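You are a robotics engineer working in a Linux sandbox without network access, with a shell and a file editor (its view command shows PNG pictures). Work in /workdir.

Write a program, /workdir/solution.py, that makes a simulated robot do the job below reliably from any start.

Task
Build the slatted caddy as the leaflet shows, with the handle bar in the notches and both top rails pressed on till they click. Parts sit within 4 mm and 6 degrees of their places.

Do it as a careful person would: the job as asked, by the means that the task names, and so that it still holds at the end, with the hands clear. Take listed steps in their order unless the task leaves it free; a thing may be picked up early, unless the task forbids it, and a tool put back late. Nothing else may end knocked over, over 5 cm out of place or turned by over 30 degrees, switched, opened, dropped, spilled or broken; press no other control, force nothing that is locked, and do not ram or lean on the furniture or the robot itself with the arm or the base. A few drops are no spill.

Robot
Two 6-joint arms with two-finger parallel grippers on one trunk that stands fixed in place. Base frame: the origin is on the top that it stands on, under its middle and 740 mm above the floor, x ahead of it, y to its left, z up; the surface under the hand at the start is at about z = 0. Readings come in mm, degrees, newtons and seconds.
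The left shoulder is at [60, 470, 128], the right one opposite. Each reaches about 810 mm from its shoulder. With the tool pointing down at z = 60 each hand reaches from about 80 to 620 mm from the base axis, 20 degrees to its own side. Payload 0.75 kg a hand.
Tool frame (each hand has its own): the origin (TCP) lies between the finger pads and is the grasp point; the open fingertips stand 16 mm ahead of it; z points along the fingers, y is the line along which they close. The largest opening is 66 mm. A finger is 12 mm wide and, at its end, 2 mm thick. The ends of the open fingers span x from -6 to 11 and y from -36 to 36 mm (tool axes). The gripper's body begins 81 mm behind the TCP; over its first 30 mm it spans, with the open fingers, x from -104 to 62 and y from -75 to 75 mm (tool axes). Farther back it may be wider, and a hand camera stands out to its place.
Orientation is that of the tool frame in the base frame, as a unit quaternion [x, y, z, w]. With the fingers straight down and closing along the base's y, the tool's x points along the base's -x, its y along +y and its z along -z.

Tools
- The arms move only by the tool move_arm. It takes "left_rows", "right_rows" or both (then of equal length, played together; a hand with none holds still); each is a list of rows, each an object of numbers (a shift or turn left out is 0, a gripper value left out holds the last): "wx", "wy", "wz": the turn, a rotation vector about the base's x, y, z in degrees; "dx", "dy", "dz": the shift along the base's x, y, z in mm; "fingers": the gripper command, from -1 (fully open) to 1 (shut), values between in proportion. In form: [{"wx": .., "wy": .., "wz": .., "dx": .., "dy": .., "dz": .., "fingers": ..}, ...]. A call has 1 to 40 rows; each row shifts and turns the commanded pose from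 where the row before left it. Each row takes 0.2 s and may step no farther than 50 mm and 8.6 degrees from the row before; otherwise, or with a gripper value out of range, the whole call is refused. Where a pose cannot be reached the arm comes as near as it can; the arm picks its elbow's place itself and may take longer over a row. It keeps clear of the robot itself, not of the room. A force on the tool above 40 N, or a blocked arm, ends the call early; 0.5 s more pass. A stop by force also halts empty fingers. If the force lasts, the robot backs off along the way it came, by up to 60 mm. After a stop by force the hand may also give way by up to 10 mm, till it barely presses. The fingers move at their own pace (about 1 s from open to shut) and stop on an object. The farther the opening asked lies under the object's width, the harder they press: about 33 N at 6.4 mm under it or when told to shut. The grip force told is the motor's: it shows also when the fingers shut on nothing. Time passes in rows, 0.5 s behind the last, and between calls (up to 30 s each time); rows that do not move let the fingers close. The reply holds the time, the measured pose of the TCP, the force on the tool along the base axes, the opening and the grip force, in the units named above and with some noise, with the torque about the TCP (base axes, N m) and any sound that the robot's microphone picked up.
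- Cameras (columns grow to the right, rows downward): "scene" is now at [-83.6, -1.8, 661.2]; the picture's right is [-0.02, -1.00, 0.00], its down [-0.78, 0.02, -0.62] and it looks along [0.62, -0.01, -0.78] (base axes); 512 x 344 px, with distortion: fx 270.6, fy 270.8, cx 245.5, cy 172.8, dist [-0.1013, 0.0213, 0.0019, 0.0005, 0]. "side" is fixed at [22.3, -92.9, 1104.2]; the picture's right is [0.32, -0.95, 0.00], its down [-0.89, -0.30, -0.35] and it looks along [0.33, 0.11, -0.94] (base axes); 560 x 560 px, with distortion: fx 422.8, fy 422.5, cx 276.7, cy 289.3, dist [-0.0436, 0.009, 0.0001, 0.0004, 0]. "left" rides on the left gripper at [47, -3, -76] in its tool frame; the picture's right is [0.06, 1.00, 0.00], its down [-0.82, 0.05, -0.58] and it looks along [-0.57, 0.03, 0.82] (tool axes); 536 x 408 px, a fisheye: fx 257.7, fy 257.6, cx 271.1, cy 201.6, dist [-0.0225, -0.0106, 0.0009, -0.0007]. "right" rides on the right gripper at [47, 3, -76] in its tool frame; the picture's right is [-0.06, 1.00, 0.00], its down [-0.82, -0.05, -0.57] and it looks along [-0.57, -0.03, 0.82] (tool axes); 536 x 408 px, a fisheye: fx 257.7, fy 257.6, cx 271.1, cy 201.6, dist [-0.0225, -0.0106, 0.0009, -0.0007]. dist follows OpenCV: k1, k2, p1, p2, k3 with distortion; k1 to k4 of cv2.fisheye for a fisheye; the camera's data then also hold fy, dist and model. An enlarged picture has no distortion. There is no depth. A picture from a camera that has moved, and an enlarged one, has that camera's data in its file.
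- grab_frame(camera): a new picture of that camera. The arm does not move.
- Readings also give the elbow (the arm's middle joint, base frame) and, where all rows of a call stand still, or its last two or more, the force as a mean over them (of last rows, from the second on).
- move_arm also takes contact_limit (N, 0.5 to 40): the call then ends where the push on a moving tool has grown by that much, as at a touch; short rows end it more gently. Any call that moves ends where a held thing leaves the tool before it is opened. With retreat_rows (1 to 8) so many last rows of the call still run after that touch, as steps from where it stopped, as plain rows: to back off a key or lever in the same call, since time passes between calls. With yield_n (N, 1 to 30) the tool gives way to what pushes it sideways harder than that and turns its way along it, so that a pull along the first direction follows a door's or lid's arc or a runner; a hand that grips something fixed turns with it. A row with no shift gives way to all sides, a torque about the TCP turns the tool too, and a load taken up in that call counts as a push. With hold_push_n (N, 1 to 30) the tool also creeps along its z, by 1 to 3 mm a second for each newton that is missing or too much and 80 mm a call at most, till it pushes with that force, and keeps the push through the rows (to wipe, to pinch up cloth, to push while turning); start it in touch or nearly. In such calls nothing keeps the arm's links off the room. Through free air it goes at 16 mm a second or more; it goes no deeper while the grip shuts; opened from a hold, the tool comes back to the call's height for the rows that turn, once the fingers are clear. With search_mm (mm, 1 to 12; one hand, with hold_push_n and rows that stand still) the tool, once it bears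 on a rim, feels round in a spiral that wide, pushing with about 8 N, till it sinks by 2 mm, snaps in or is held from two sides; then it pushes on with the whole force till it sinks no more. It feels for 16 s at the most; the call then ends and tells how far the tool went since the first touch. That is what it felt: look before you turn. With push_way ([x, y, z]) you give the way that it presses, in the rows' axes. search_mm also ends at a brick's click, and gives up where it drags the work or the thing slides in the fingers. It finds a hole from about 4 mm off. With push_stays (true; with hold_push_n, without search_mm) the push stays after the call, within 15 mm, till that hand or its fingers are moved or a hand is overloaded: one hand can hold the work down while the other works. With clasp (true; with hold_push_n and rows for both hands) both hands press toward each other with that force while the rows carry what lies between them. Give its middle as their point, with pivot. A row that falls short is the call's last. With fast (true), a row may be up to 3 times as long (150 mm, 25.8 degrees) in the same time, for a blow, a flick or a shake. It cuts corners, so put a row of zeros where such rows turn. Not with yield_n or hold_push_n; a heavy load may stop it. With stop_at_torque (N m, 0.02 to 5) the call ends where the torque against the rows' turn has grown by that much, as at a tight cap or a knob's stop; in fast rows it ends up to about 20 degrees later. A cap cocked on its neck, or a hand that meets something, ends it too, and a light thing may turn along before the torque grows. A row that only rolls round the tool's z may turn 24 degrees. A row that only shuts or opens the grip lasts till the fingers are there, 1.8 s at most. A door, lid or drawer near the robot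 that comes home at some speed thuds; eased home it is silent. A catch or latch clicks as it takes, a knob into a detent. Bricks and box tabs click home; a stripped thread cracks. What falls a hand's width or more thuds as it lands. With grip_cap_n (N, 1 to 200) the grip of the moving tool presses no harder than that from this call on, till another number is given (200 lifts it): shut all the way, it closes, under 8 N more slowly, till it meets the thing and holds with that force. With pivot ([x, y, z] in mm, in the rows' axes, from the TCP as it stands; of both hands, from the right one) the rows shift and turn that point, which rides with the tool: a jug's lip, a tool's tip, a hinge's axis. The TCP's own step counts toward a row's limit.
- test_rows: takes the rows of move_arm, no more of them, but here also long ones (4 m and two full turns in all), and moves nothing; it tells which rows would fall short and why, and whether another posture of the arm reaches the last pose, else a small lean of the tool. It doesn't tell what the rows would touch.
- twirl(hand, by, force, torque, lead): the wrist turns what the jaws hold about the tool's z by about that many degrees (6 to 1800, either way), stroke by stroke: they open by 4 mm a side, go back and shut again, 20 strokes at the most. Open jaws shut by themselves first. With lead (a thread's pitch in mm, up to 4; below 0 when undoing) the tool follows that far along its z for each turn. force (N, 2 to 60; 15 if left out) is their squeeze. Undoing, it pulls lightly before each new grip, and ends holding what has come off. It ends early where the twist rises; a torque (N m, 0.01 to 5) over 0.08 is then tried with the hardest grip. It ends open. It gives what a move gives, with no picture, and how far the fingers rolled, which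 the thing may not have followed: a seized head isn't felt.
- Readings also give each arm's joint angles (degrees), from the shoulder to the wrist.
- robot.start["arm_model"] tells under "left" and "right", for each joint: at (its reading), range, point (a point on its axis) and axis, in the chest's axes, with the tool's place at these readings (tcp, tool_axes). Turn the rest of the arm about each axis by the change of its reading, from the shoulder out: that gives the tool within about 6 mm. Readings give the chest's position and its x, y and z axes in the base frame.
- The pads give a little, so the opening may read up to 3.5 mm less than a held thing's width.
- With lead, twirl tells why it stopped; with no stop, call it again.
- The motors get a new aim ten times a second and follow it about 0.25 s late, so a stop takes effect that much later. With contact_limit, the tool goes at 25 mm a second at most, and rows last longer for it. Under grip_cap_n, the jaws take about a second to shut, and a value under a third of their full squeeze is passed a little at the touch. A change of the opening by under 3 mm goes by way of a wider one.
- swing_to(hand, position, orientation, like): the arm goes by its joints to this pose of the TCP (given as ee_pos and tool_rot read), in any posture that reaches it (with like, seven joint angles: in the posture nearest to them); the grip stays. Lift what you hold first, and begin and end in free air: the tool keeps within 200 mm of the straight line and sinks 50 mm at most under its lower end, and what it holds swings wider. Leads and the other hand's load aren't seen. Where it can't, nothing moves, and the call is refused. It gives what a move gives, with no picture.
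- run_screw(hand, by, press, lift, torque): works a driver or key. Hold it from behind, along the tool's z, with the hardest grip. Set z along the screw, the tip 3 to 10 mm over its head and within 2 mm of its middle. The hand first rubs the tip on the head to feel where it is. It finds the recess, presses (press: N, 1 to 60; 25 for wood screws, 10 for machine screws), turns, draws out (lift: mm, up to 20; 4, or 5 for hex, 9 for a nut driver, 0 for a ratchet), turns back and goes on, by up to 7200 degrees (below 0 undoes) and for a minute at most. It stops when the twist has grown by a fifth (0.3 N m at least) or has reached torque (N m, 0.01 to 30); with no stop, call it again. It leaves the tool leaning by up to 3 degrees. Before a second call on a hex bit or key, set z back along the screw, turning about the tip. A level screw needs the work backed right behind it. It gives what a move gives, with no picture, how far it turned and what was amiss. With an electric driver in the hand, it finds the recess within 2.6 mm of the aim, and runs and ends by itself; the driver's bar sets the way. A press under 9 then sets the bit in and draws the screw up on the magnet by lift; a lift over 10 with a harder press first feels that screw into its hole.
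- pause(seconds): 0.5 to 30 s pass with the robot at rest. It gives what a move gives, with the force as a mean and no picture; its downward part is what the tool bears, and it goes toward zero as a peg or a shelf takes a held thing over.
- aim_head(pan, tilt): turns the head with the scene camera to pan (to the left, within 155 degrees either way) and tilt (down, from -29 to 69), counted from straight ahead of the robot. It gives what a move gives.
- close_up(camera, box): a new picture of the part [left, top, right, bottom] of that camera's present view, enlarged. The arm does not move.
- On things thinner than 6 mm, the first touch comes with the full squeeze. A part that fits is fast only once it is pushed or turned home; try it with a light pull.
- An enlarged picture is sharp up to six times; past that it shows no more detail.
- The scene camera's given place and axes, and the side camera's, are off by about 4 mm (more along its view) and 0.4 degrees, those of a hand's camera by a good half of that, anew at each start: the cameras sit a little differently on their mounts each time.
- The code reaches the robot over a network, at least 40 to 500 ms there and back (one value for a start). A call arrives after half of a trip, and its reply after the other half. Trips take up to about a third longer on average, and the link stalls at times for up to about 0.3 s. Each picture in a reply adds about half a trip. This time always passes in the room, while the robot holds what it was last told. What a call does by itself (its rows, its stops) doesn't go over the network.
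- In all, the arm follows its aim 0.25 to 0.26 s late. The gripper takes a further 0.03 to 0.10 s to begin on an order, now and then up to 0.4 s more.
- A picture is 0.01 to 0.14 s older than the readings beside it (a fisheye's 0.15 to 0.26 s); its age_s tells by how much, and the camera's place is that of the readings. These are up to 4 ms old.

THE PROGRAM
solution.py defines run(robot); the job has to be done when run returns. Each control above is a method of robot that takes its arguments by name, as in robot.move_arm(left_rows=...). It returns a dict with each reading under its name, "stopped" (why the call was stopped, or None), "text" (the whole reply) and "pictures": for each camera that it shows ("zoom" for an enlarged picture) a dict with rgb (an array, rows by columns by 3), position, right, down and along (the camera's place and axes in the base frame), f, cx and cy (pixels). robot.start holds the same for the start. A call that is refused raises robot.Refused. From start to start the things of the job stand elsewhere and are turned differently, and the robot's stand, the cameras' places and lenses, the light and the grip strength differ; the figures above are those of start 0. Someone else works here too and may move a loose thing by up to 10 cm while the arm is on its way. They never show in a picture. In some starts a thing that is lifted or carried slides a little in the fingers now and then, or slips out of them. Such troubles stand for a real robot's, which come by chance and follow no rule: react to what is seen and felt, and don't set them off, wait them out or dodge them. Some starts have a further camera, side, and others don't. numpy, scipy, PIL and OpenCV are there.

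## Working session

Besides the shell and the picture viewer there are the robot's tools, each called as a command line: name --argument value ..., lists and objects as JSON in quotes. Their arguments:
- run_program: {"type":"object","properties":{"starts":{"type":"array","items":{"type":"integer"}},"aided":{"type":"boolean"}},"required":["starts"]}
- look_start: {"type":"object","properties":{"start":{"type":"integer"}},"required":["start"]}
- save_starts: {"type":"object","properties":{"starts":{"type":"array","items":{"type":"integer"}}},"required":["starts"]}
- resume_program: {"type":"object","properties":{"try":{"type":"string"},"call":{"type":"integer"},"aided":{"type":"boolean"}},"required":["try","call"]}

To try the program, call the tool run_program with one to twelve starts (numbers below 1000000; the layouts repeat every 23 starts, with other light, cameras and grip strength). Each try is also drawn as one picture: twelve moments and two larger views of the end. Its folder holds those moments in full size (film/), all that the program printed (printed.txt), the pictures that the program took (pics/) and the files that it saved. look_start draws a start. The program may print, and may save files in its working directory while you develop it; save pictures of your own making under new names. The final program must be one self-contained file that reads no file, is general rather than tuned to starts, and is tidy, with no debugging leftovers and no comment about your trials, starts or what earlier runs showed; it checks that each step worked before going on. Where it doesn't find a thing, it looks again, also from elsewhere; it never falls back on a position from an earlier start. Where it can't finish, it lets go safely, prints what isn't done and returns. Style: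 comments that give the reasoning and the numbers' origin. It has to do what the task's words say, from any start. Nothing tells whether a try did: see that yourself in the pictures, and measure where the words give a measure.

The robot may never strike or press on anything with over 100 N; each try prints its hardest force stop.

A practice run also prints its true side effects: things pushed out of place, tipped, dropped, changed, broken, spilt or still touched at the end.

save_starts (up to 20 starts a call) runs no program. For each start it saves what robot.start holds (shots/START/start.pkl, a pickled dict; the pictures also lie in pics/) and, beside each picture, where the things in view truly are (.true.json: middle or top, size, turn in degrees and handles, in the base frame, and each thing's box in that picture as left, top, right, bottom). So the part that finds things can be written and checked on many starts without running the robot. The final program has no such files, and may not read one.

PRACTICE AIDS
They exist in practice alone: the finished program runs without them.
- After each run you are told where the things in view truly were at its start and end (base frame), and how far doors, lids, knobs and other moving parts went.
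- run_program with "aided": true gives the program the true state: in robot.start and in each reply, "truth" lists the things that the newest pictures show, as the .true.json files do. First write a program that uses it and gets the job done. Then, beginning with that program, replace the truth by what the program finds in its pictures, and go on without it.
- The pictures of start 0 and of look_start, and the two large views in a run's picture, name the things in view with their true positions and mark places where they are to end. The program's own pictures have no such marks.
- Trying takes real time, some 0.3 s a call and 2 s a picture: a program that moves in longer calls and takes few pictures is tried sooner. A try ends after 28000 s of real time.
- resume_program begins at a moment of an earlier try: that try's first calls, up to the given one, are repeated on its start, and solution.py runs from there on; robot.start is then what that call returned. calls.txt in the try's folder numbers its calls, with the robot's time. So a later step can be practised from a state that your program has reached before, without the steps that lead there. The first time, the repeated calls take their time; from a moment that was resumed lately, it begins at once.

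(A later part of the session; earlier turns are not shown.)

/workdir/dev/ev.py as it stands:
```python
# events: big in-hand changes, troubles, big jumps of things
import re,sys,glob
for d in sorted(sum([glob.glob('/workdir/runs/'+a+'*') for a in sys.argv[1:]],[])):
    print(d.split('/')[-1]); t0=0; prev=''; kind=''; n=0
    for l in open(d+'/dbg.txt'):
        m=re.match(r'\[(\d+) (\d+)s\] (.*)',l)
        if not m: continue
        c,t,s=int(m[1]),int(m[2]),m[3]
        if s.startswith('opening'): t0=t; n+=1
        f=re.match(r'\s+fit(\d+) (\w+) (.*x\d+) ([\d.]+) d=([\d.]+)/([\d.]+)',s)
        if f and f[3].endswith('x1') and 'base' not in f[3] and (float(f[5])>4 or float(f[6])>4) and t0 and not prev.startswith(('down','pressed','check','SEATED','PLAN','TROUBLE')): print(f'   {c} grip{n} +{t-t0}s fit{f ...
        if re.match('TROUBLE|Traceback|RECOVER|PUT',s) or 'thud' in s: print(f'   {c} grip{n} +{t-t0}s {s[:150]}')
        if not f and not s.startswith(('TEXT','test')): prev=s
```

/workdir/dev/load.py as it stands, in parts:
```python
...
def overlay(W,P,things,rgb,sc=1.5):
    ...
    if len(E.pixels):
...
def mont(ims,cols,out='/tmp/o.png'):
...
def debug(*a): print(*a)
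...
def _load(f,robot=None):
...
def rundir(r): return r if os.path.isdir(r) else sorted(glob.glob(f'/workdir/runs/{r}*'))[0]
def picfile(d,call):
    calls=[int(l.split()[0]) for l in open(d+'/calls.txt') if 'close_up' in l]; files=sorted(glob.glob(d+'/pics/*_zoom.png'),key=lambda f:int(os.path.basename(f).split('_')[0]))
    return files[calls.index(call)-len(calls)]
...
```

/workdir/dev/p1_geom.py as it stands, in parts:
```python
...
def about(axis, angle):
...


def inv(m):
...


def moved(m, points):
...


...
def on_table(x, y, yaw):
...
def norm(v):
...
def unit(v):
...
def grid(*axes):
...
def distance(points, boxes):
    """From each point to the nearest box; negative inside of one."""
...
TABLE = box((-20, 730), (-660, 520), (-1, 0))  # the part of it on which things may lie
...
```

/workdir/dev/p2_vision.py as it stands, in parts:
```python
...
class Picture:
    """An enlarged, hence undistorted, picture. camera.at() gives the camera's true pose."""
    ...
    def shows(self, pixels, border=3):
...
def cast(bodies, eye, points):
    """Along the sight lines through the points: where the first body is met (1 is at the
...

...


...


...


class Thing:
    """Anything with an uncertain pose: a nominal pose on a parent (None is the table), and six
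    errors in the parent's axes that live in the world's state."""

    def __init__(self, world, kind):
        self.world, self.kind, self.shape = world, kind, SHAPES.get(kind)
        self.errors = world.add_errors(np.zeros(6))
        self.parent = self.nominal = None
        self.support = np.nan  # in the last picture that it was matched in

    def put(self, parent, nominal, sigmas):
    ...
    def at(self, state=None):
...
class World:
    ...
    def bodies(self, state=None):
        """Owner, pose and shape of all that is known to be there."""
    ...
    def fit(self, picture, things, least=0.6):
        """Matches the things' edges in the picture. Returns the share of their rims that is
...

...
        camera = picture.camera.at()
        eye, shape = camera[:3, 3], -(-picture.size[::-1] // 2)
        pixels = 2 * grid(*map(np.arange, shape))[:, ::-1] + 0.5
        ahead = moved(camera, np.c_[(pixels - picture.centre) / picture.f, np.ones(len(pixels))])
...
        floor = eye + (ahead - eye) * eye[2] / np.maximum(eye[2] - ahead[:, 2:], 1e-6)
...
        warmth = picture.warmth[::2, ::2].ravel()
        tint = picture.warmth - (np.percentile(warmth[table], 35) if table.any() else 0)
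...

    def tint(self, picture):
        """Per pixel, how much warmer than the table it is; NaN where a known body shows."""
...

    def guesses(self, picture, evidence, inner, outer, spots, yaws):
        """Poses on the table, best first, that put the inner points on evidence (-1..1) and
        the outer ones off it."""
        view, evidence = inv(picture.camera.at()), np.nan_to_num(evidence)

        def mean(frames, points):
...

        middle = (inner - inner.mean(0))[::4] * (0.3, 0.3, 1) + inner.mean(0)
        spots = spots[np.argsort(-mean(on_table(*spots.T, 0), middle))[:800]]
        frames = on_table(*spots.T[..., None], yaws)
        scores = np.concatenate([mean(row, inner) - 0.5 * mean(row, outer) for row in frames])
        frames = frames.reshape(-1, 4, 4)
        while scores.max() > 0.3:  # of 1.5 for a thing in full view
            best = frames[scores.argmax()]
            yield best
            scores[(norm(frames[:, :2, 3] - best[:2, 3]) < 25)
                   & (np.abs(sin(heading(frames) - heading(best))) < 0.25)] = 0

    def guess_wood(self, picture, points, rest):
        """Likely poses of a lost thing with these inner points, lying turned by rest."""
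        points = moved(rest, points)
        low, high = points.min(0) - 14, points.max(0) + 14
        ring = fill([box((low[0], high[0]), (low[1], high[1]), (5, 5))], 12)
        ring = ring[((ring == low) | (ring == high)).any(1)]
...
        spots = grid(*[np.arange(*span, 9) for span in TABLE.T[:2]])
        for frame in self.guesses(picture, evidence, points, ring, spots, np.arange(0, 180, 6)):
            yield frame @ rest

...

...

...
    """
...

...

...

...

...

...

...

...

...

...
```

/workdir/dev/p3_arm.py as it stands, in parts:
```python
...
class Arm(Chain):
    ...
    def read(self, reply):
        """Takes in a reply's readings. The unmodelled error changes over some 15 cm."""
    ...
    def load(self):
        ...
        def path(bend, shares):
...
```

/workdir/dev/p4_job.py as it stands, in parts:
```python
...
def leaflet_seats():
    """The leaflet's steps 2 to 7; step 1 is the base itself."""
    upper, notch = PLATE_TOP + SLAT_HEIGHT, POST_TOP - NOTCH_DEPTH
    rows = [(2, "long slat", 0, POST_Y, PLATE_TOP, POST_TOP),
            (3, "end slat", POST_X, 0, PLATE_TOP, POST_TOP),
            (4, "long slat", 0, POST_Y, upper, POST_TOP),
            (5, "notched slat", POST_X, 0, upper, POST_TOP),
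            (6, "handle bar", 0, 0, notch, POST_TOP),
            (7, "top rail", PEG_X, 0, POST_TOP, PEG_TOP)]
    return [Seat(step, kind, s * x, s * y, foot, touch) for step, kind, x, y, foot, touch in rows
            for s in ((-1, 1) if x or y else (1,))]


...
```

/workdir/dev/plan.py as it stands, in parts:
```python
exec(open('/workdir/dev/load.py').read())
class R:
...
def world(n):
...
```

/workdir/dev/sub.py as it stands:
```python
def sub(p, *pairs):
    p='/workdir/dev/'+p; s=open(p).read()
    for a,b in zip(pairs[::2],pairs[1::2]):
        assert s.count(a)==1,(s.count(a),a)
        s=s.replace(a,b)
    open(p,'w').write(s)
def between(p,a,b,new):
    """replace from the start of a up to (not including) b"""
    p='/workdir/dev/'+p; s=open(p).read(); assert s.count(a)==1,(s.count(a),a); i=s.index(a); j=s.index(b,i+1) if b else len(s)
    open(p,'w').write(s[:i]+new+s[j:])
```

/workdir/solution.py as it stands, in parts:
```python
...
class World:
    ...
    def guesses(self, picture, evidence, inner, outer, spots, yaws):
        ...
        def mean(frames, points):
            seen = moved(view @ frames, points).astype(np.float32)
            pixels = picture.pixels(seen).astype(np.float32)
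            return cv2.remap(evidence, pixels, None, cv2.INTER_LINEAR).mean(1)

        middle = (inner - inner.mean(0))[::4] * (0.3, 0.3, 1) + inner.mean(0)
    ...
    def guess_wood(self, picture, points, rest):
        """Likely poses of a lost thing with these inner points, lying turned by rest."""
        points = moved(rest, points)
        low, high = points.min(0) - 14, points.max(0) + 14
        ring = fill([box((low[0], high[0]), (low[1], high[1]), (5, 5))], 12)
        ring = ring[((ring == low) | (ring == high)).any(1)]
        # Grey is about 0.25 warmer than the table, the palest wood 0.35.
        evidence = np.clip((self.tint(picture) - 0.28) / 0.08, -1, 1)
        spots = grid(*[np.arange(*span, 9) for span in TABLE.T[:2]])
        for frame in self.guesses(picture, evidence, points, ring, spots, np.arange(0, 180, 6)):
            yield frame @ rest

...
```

```bash
cd /workdir
cat > /tmp/e4.py <<'EOF'
exec(open('/workdir/dev/sub.py').read())
between('p2_vision.py','    def tint(self','    def guesses(self','''    def expect(self, picture):
        """Per pixel: the depth of the known body that shows (inf if none does), whether that is
        wooden, and how much warmer than the table the pixel is."""
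        camera = picture.camera.at()
        eye, shape = camera[:3, 3], -(-picture.size[::-1] // 2)
        pixels = 2 * grid(*map(np.arange, shape))[:, ::-1] + 0.5
        ahead = moved(camera, np.c_[(pixels - picture.centre) / picture.f, np.ones(len(pixels))])
        depth, wooden = cast(self.bodies(), eye, ahead)
        floor = eye + (ahead - eye) * eye[2] / np.maximum(eye[2] - ahead[:, 2:], 1e-6)
        table = np.isinf(depth) & (distance(floor, TABLE[None]) < 1)
        warmth = picture.warmth[::2, ::2].ravel()
        tint = picture.warmth - (np.percentile(warmth[table], 35) if table.any() else 0)
        return *(cv2.resize(one.reshape(shape).astype(np.float32), picture.size,
                            interpolation=cv2.INTER_NEAREST) for one in (depth, wooden)), tint

    def tint(self, picture):
        """Per pixel, how much warmer than the table it is; NaN where a known body shows."""
        depth, _, tint = self.expect(picture)
        return np.where(grown(np.isfinite(depth), 2), np.nan, tint)

''')
sub('p2_vision.py',
'''class Thing:
''','''def grown(mask, by):
    return cv2.dilate(mask.astype(np.uint8), np.ones((2 * by + 1, 2 * by + 1))) > 0


def look_up(image, pixels):
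    return cv2.remap(image, pixels.astype(np.float32), None, cv2.INTER_LINEAR)


def woodiness(tint):
    """From -1 to 1. Grey is about 0.25 warmer than the table, the palest wood 0.35."""
    return np.clip((tint - 0.28) / 0.08, -1, 1)


class Thing:
''',
'''        # Grey is about 0.25 warmer than the table, the palest wood 0.35.
        evidence = np.clip((self.tint(picture) - 0.28) / 0.08, -1, 1)
''','''        evidence = woodiness(self.tint(picture))
''',
'''            seen = moved(view @ frames, points).astype(np.float32)
            pixels = picture.pixels(seen).astype(np.float32)
            return cv2.remap(evidence, pixels, None, cv2.INTER_LINEAR).mean(1)
''','''            return look_up(evidence, picture.pixels(moved(view @ frames, points))).mean(1)
''')
open('/workdir/dev/p2_vision.py','a').write('''

class FallenSearch:
    """Looks for a part that may lie anyhow: on the table, or on or against other things.

    A candidate is a place (x, y), a yaw, a pitch and a roll; it is lowered until it rests on
    something. It scores for wood and for edges in the picture that nothing known explains.
    """
    CELL = 2.0  # of the map of heights

    def __init__(self, world, picture, shape):
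        self.picture, self.shape, self.view = picture, shape, inv(picture.camera.at())
        depth, wooden, tint = world.expect(picture)
        wood = woodiness(tint)
        wood = np.where(grown(wooden, 2), np.minimum(wood, 0) + 0.05, wood)
        # A plane's inverse depth is linear in the picture, so any bend in it is a known edge.
        bends = np.abs(cv2.Laplacian(1 / depth[::2, ::2], cv2.CV_32F)) * np.median(depth[depth < 1e4])
        known = cv2.resize((bends > 2e-4).astype(np.uint8), picture.size) > 0
        gy, gx = np.gradient(picture.layers[..., :2] * (0.6, 1), axis=(0, 1)) / picture.layers[..., 2:]
        # Doubling a gradient's angle makes it the same for both signs of a step.
        lines = ((gx + 1j * gy) ** 2).sum(-1)
        lines *= ~grown(known, 1) / (np.abs(lines) + 0.02 ** 2)
        self.evidence = np.dstack([wood, lines.real, lines.imag]).astype(np.float32)
        self.depth = np.minimum(depth, 1e4)

        spans = [np.arange(*span, self.CELL) for span in TABLE.T[:2]]
        solid = [body for body in world.bodies() if body[0] not in world.arms]
        met = cast(solid, 1e6 * Z, grid(*spans, [0]))[0]
        self.relief = (1e6 * (1 - met)).clip(0).reshape(len(spans[0]), -1).T.astype(np.float32)

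        # Points on the hull's six faces, each with its share of the area along its normal.
        points, areas = [], []
        for axis, side in product(range(3), (0, 1)):
            face = shape.hull.copy()
            face[:, axis] = shape.hull[side, axis]
            spans = [np.linspace(*span, 2 * int(np.ptp(span) / 8) + 3)[1::2] for span in face.T]
            points.append(grid(*spans))
            share = (2 * side - 1) * shape.size.prod() / shape.size[axis] / len(points[-1])
            areas.append(np.tile(share * np.eye(3)[axis], (len(points[-1]), 1)))
        self.points, self.areas = np.vstack(points), np.vstack(areas)

    def rest(self, candidates):
        x, y, yaw, pitch, roll = candidates.T
        frames = on_table(x, y, yaw) @ about(Y, pitch) @ about(X, roll)
        # Slimmed by 2 mm, a part finds its way into a slot or up to a wall.
        skin = moved(frames, self.points * (1 - 4 / self.shape.size))
        under = look_up(self.relief, (skin[..., :2] - TABLE[0, :2]) / self.CELL)
        lowest = moved(frames, grid(*self.shape.hull.T))[..., 2].min(1)
        frames[:, 2, 3] = np.maximum((under - skin[..., 2]).max(1) + 2, -lowest)
        return frames

    def score(self, frames, evidence):
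        """In square mm of unexplained wood; a mm of clear edge counts as 12."""
        views, shape = self.view @ frames, self.shape
        sight = unit(inv(views)[:, :3, 3])

        def sample(points):
            seen = moved(views, points)
            pixels = self.picture.pixels(seen)
            shown = seen[..., 2] < look_up(self.depth, pixels) + 3
            return look_up(evidence, pixels) * shown[..., None], pixels, seen[..., 2]

        wood = (sample(self.points)[0][..., 0] * (sight @ self.areas.T).clip(0)).sum(1)
        found, pixels, depth = sample(shape.points[::2])
        way = self.picture.pixels(moved(views, shape.points[::2] + shape.ways[::2])) - pixels
        way = (way[..., 0] + 1j * way[..., 1]) * depth / self.picture.f
        across = -way ** 2 / (np.abs(way) + 1e-9)
        facing = np.maximum(*(sight @ face[::2].T for face in shape.faces)) > 0
        edges = (found[..., 1] * across.real + found[..., 2] * across.imag) * facing
        length = 2 * np.maximum(np.abs(shape.ways[::2]) @ shape.size / 30, 3)
        return wood + 12 * edges @ length - 8 * frames[:, 2, 3]  # things tend to lie low

    def guesses(self):
        """Poses, best first, from many random walks uphill in an ever sharper picture."""
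        random, count = np.random.default_rng(0), 6000
        camera = inv(self.view)
        pixels = random.random((count, 2)) * self.picture.size
        rays = np.c_[(pixels - self.picture.centre) / self.picture.f, np.ones(count)] @ camera[:3, :3].T
        places = camera[:2, 3] + rays[:, :2] * (camera[2, 3] - 20) / np.maximum(-rays[:, 2:], 0.1)
        tilted = random.random((count, 2)) < (0.25, 0.5)
        tilts = np.where(tilted, random.normal(size=(count, 2)) * (25, 90), (0, 90))
        candidates = np.c_[places, 360 * random.random(count), tilts]
        scale = self.picture.f / camera[2, 3]
        for keep, size in (600, 10), (150, 6), (60, 3.5), (30, 2), (30, 1):
            evidence = cv2.GaussianBlur(self.evidence, (0, 0), max(0.4 * size * scale, 1))
            scores = self.score(self.rest(candidates), evidence)
            best = self.distinct(self.rest(candidates), scores, keep, size)
            candidates, scores = candidates[best], scores[best]
            for _ in range(12):
                # Most steps change only some of the five numbers, as ridges are narrow.
                shape = (1200 // len(best), *candidates.shape)
                steps = random.normal(size=shape) * (random.random(shape) < 0.5) * (1, 1, 1.2, 1.2, 3)
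                tried = (candidates + size * steps).reshape(-1, 5)
                found = self.score(self.rest(tried), evidence).reshape(shape[:2])
                better = found.max(0) > scores
                winners = tried.reshape(shape)[found.argmax(0), np.arange(len(best))]
                candidates[better], scores[better] = winners[better], found.max(0)[better]
        frames = self.rest(candidates)
        best = self.distinct(frames, scores, 5, 8)
        debug("fallen", candidates[best].round(), frames[best, 2, 3], scores[best].round())  #D
        return frames[best][scores[best] > 600]

    def distinct(self, frames, scores, count, apart):
        """The best few whose boxes differ by more than apart."""
        extent = frames[:, :3, :3] * self.shape.size ** 0.5 @ frames[:, :3, :3].swapaxes(1, 2)
        marks, chosen = np.c_[frames[:, :3, 3], 4 * extent.reshape(-1, 9)], []
        for i in np.argsort(-scores):
            if len(chosen) < count and (not chosen or norm(marks[chosen] - marks[i]).min() > apart):
                chosen.append(i)
        return np.array(chosen)
''')
EOF
python /tmp/e4.py
cat > /tmp/f1.py <<'EOF'
exec(open('/workdir/dev/load.py').read())
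ims=[]
for r,n,kind in (('018_start34',None,'end slat'),('018_start41',None,'long slat')):
    d=rundir(r); L=[l.split() for l in open(d+'/dbg.txt') if '  fit' in l and 'scene' in l]
    # last base close-up and last holder close-ups
    ns=[int(l[2][3:]) for l in L if l[4].startswith('base') or not l[-3].endswith('x1')][-3:]+[int(l[2][3:]) for l in L if 'x1' in l[-3]][-0:0]
    ck=sorted(glob.glob(d+'/ck*.pkl'),key=lambda f:int(f.split('ck')[-1][:-4]))[-1]; b=_load(ck)
    fs=sorted(glob.glob(d+'/pics/*_zoom.png'),key=lambda f:int(os.path.basename(f).split('_')[0]))
    j=json.load(open(fs[-1][:-4]+'.json')); meta=dict(j); meta['rgb']=cv2.imread(fs[-1])[...,::-1].copy()
    part=[p for p in b.parts if p.kind==kind and not p.known][0]
    # emulate a close-up from the whole view
    c=np.array([400,-130,10.]) if '34' in r else np.array([240,171,20.]); P0=Picture(meta,b.head); u=P0.pixels(moved(inv(b.head.at()),c[None]))[0]; k=3.5
    M=np.array([[k,0,256-k*u[0]],[0,k,173-k*u[1]]]); m=dict(meta,f=meta['f']*k,cx=k*meta['cx']+M[0,2],cy=k*meta['cy']+M[1,2],rgb=cv2.warpAffine(meta['rgb'],M,(512,346),flags=cv2.INTER_CUBIC)); P=Picture(m,b.head)
    t0=time.time(); S=FallenSearch(b.world,P,part.shape); t1=time.time(); G=S.guesses(); print('t',t1-t0,time.time()-t1)
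    part.put(None,G[0],[4,4,4,6,4,3]); print(b.world.fit(P,[part]),part.at()[:3])
    ims+=[overlay(b.world,P,[part],m['rgb'],1.2),cv2.resize(np.clip(127+127*S.evidence,0,255).astype(np.uint8),None,fx=1.2,fy=1.2)]
mont(ims,2)
EOF
python /tmp/f1.py
```

```text
fallen [[529.  15. 271.  -1. -52.]
 [541.  14.  92.  -0.  36.]
 [524.  15. 264.  -8. 129.]
 [522.  15.  89.   1.  70.]
 [524.  14. 277.   7. 129.]] [43.52 61.52 48.7  42.85 48.83] [7869. 7749. 7701. 7688. 7631.]
t 2.0810024738311768 4.360351800918579
0.43948743828736314 [[  0.01   0.62   0.79 528.98]
 [ -1.    -0.01   0.02  14.88]
 [  0.02  -0.79   0.62  43.52]]
fallen [[250. 154.  59.  -1.  71.]
 [246. 147. 239.   4. 109.]
 [254. 162.  56.   1.  72.]
 [256. 160.  57.   3. 108.]
 [251. 153.  59.  -2. 105.]] [25.93 27.29 29.07 22.45 23.72] [8435. 8304. 8289. 7835. 7742.]
t 1.907970666885376 4.178714752197266
0.39683678682738477 [[  0.52  -0.29   0.81 250.04]
 [  0.86   0.15  -0.5  153.59]
 [  0.02   0.95   0.33  25.93]]
```

```bash
cd /workdir; ls; ls dev; wc -l dev/*.py solution.py
```

```text
dev
pics
runs
shots
solution.py
start0
tools
__pycache__
build.py
ent.py
ev.py
exp_common.py
findtest.py
fit.py
load.py
p1_geom.py
p2_vision.py
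p3_arm.py
p4_job.py
plan.py
replay.py
sub.py
vis0.py
wrap.py
     5 dev/build.py
    13 dev/ent.py
    13 dev/ev.py
    78 dev/exp_common.py
    35 dev/findtest.py
     9 dev/fit.py
    40 dev/load.py
   267 dev/p1_geom.py
   464 dev/p2_vision.py
   280 dev/p3_arm.py
   603 dev/p4_job.py
    32 dev/plan.py
    28 dev/replay.py
    10 dev/sub.py
   165 dev/vis0.py
    59 dev/wrap.py
  1549 solution.py
  3650 total
```

```bash
cd /workdir; cat dev/p1_geom.py; cat dev/build.py
```

```text
"""Builds the slatted caddy: eight slats, the handle bar and two top rails.

The fits are tight (a 12 mm slat in a 13.3 mm groove) and the arms' readings are off by up to
a centimetre, so all aiming is done by sight. One Kalman filter holds the places of the parts
together with the errors of the arms and cameras; each picture updates it by matching the
edges of simple box models. Lengths are in mm, angles in degrees, forces in N.
"""
import re
from itertools import product

import cv2
import numpy as np
from scipy.spatial.transform import Rotation

X, Y, Z = np.eye(3)


# ------------------------------------------------------------------------------------ poses

def pose(place=(0, 0, 0), turn=(0, 0, 0)):
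    """4 x 4 pose of a place and a rotation vector. Like all below, it works on stacks too."""
    place, turn = np.broadcast_arrays(np.asarray(place, float), np.asarray(turn, float))
    m = np.zeros(place.shape[:-1] + (4, 4))
    rotation = Rotation.from_rotvec(turn.reshape(-1, 3).copy(), degrees=True)
    m[..., :3, :3] = rotation.as_matrix().reshape(place.shape + (3,))
    m[..., :3, 3] = place
    m[..., 3, 3] = 1
    return m


def about(axis, angle):
    return pose(turn=np.multiply.outer(angle, axis))


def inv(m):
    return np.linalg.inv(m)


def moved(m, points):
    return points @ np.swapaxes(m[..., :3, :3], -1, -2) + m[..., None, :3, 3]


def change(a, b):
    """Shift and rotation vector, in the common axes, that take pose a to pose b."""
    turn = Rotation.from_matrix(b[:3, :3] @ a[:3, :3].T).as_rotvec(degrees=True)
    return np.r_[b[:3, 3] - a[:3, 3], turn]


def changed(a, step):
    """The reverse of change()."""
    m = pose(turn=step[..., 3:]) @ a
    m[..., :3, 3] = a[..., :3, 3] + step[..., :3]
    return m


def on_table(x, y, yaw):
    x, y, yaw = np.broadcast_arrays(x, y, yaw)
    return pose(np.stack([x, y, 0 * x], -1), np.multiply.outer(yaw, Z))


def heading(m):
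    return np.degrees(np.arctan2(m[..., 1, 0], m[..., 0, 0]))


def norm(v):
    return np.linalg.norm(v, axis=-1)


def unit(v):
    return v / (norm(v)[..., None] + 1e-12)


def sin(angle):
    return np.sin(np.radians(angle))


def grid(*axes):
    return np.stack(np.meshgrid(*axes, indexing="ij"), -1).reshape(-1, len(axes))


# ----------------------------------------------------------------------------------- shapes

def box(x, y, z):
    """Low and high corner from three spans; a single number is a span centred on zero."""
    return np.array([(-s / 2, s / 2) if np.isscalar(s) else sorted(s) for s in (x, y, z)]).T


def fill(boxes, step, inset=0.0):
    """Points throughout the boxes, at most step apart."""
    return np.vstack([grid(*[np.linspace(a + inset, b - inset, int((b - a) / step) + 2)
                             for a, b in one.T]) for one in boxes])


def distance(points, boxes):
    """From each point to the nearest box; negative inside of one."""
    out = np.maximum(boxes[:, 0] - points[..., None, :], points[..., None, :] - boxes[:, 1])
    return (norm(np.maximum(out, 0)) + np.minimum(out.max(-1), 0)).min(-1)


def entry(start, rays, boxes):
    """How many ray lengths from start each ray first enters a box (inf if never)."""
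    ends = (boxes - start) / np.where(np.abs(rays) < 1e-9, 1e-9, rays)[:, None, None]
    into, out = ends.min(2).max(-1), ends.max(2).min(-1)
    return np.where((into < out) & (into > 0), into, np.inf).min(1)


class Shape:
    """A union of boxes. A wooden one also has points along its outer edges, for matching."""

    def __init__(self, boxes, bevel=None, unmatched=()):
        self.boxes = np.array([*boxes, *unmatched])
        self.hull = np.array([self.boxes[:, 0].min(0), self.boxes[:, 1].max(0)])
        self.size = self.hull[1] - self.hull[0]
        self.bevel = bevel
        self.wooden = bevel is not None
        if self.wooden:
            self.trace_edges(np.array(boxes))

    def trace_edges(self, boxes):
        rows = []
        for number, (one, a, i, j) in enumerate(product(boxes, range(3), (0, 1), (0, 1))):
            b, c = (a + 1) % 3, (a + 2) % 3
            way, first, second = np.eye(3)[[a, b, c]]
            low, high = one[:, a]
            for s in np.linspace(low + 2.5, high - 2.5, min(int((high - low) / 3), 30)):
                rows.append(np.r_[s * way + one[i, b] * first + one[j, c] * second, way,
                                  (2 * i - 1) * first, (2 * j - 1) * second, number])
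        rows = np.array(rows)
        # An outer edge has air in three of the four quadrants round it.
        for u, v in (1, -1), (-1, 1), (1, 1):
            beside = rows[:, :3] + 0.2 * (u * rows[:, 6:9] + v * rows[:, 9:12])
            rows = rows[distance(beside, boxes) > 0]
        self.points, self.ways, *self.faces = np.split(rows[:, :12], 4, axis=1)
        self.edge = rows[:, 12].astype(int)

    def outline(self, eye):
        """Per edge point: where the rounded edge shows from the eye, its outward direction,
        whether it faces the eye, and whether it is a rim (else a crease of two seen faces)."""
        a, b = self.faces
        sight = unit(eye - self.points)
        ca, cb = (sight * a).sum(1), (sight * b).sum(1)
        rim = ca * cb < 0
        out = unit(np.where(rim[:, None], np.abs(cb)[:, None] * a + np.abs(ca)[:, None] * b, a + b))
        return self.points + self.bevel * (out - a - b), out, (ca > 0) | (cb > 0), rim


# The caddy, measured by fitting these models to close pictures. The base's origin is under
# its plate, each other part's in its middle; x runs along the length and z up.
PLATE_TOP, POST_TOP, PEG_TOP = 16.0, 106.0, 119.0
POST_X, POST_Y, POST = 100.0, 62.0, 34.0
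GROOVE_WIDTH, GROOVE_DEPTH = 13.3, 8.0
PEG_X, PEG_Y = 103.0, 65.0
SLAT_HEIGHT, SLAT_THICK = 45.0, 12.0
NOTCH_WIDTH, NOTCH_DEPTH = 21.0, 17.0
CORNERS = list(product((-1, 1), repeat=2))


def base_shape():
    boxes, pegs = [box(240, 164, (0, PLATE_TOP))], []
    face, wall, floor = POST / 2, GROOVE_WIDTH / 2, GROOVE_DEPTH - POST / 2
    for sx, sy in CORNERS:
        # A post is its core and the cheeks of the grooves in its two inner faces.
        for x, y in [((floor, face), (floor, face)), ((-face, floor), (wall, face)),
                     ((wall, face), (-face, floor)), ((-face, -wall), (-face, -wall))]:
            boxes.append(box(sx * np.add(POST_X, x), sy * np.add(POST_Y, y), (PLATE_TOP, POST_TOP)))
        pegs.append(box(8, 8, (POST_TOP, PEG_TOP)) + (sx * PEG_X, sy * PEG_Y, 0))
    return Shape(boxes, 1.0, pegs)


def notched_shape():
    top = SLAT_HEIGHT / 2
    horns = [box((s * NOTCH_WIDTH / 2, s * 52), SLAT_THICK, SLAT_HEIGHT) for s in (-1, 1)]
    return Shape([box(NOTCH_WIDTH, SLAT_THICK, (-top, top - NOTCH_DEPTH)), *horns], 1.0)


SLOTS = 52.0 * np.arange(-1.5, 2)  # where a holder's four slats stand, along its y
HOLDER_FLOOR = 8.0


def holder_shape(width):
    ribs = [box(width, (y + s * 7, y + s * 13), (0, 20)) for y in SLOTS for s in (-1, 1)]
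    return Shape([box(width, 200, (0, HOLDER_FLOOR)), *ribs])


SHAPES = {
    "base": base_shape(),
    "long slat": Shape([box(179, SLAT_THICK, SLAT_HEIGHT)], 1.0),
    "end slat": Shape([box(104, SLAT_THICK, SLAT_HEIGHT)], 1.0),
    "notched slat": notched_shape(),
    "handle bar": Shape([box(186, 28, 17), box((93, 106), 20, 17), box((-93, -106), 20, 17)], 1.5),
    "top rail": Shape([box(164, 40, 15)], 1.5),
    "long holder": holder_shape(140),
    "end holder": holder_shape(80),
    # An A3 sheet, from the middle of its lower edge; the thickness stands for its prop.
    "leaflet": Shape([box((0, 60), 420, (0, 297))]),
}
LEAFLET_LEAN = 27.0
TABLE = box((-20, 730), (-660, 520), (-1, 0))  # the part of it on which things may lie

# The robot, read off pictures of it; only good enough to tell what it hides or would hit.
POLE = Shape([box(90, 90, (0, 25)), box((-45, 28), 60, (0, 110)), box((-75, 5), 55, (110, 230))])
PEDESTAL = Shape([box(190, 110, (0, 20)), box(110, 190, (0, 20)), box(150, 150, (0, 20)),
                  box(110, 110, (0, 80)), box(70, 100, (0, 155))])
UPPER_ARM = Shape([box(40, 60, (0, 320)), box((-20, 85), 100, (275, 325))])
FOREARM = Shape([box(45, 50, (0, 320)), box(50, 80, (200, 320))])
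WRIST = Shape([box(44, 156, (-104, -81)), box((30, 64), 34, (-99, -79)),
               box((-135, 0), 44, (-155, -103)), box(76, 80, (-225, -100))])


def finger_shape(opening):
    """The two tapering fingers as stairs: z span, x span, and y span beyond the pad."""
    stairs = [((16, 4), (-5, 10), (0, 5)), ((4, -10), (-10, 13), (0, 10)),
              ((-10, -25), (-17, 19), (1, 15)), ((-25, -40), (-25, 26), (3, 21)),
              ((-40, -81), (-31, 31), (5, 32))]
    return Shape([box(x, s * np.add(opening / 2, y), z) for z, x, y in stairs for s in (-1, 1)])


# ------------------------------------------------------------------------------- kinematics

# From the start's arm model: the elbow is 300 along and 60 across the upper arm, the forearm
# is 300 long, and the TCP 199.8 beyond the wrist.
ELBOW, FOREARM_LENGTH, HAND_LENGTH = np.array([60.0, 0, 300]), 300.0, 199.8
JOINT_RANGE = np.array([[-175, -104, 15, -175, 8, -175], [175, 70, 178, 175, 126, 175]])
DOWN = about(Y, 180)  # the tool pointing straight down


class Chain:
    """Forward and inverse kinematics of one arm, elbow up and wrist bent down."""

    def __init__(self, side):
        self.sense = -1 if side == "left" else 1  # the left arm's roll joints are mirrored
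        self.shoulder = np.array([60, -470.0 * self.sense, 128])

    def links(self, q):
        """Frames of the upper arm, the forearm and the tool."""
        q, roll = np.moveaxis(np.asarray(q, float), -1, 0), self.sense * Z
        upper = pose(self.shoulder) @ about(roll, q[0]) @ about(Y, q[1])
        fore = upper @ pose(ELBOW) @ about(Y, q[2])
        wrist = fore @ pose(FOREARM_LENGTH * Z) @ about(roll, q[3]) @ about(Y, q[4])
        return upper, fore, wrist @ about(roll, q[5]) @ pose(HAND_LENGTH * Z)

    def tool(self, q):
        return self.links(q)[2]

    def wrist(self, tool):
        """The wrist's place, from the shoulder."""
        return tool[..., :3, 3] - HAND_LENGTH * tool[..., :3, 2] - self.shoulder

    def solve(self, tool):
        """Joint angles for a tool pose; too far a pose gives a straight elbow, out of range."""
        w, upper, kink = self.wrist(tool), norm(ELBOW), np.arctan2(ELBOW[0], ELBOW[2])
        cosine = (norm(w) ** 2 - upper ** 2 - FOREARM_LENGTH ** 2) / (2 * upper * FOREARM_LENGTH)
        bend = np.arccos(np.clip(cosine, -1, 1))
        lean = np.arctan2(norm(w[..., :2]), w[..., 2]) - np.arctan2(
            FOREARM_LENGTH * np.sin(bend), upper + FOREARM_LENGTH * np.cos(bend))
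        pan = np.arctan2(w[..., 1], w[..., 0])
        r = about(Y, -np.degrees(lean + bend)) @ about(Z, -np.degrees(pan)) @ tool
        return np.degrees(np.stack([
            self.sense * pan, lean - kink, bend + kink,
            self.sense * np.arctan2(r[..., 1, 2], r[..., 0, 2]),
            np.arccos(np.clip(r[..., 2, 2], -1, 1)),
            self.sense * np.arctan2(r[..., 2, 1], -r[..., 2, 0])], -1))


def joint_room(q):
    """Degrees left to the nearest joint limit."""
    return np.minimum(q - JOINT_RANGE[0], JOINT_RANGE[1] - q).min(-1)
import glob, sys
src=''.join(open(f).read() for f in sorted(glob.glob('/workdir/dev/p[0-9]_*.py')))
if sys.argv[1:]==['final']: src=''.join(l for l in src.splitlines(True) if not l.rstrip().endswith('#D'))
else: src+=open('/workdir/dev/wrap.py').read()+'RESUME=%r\n'%('/workdir/runs/'+sys.argv[1] if sys.argv[1:] else None)
compile(src,'s','exec'); open('/workdir/solution.py','w').write(src)
```

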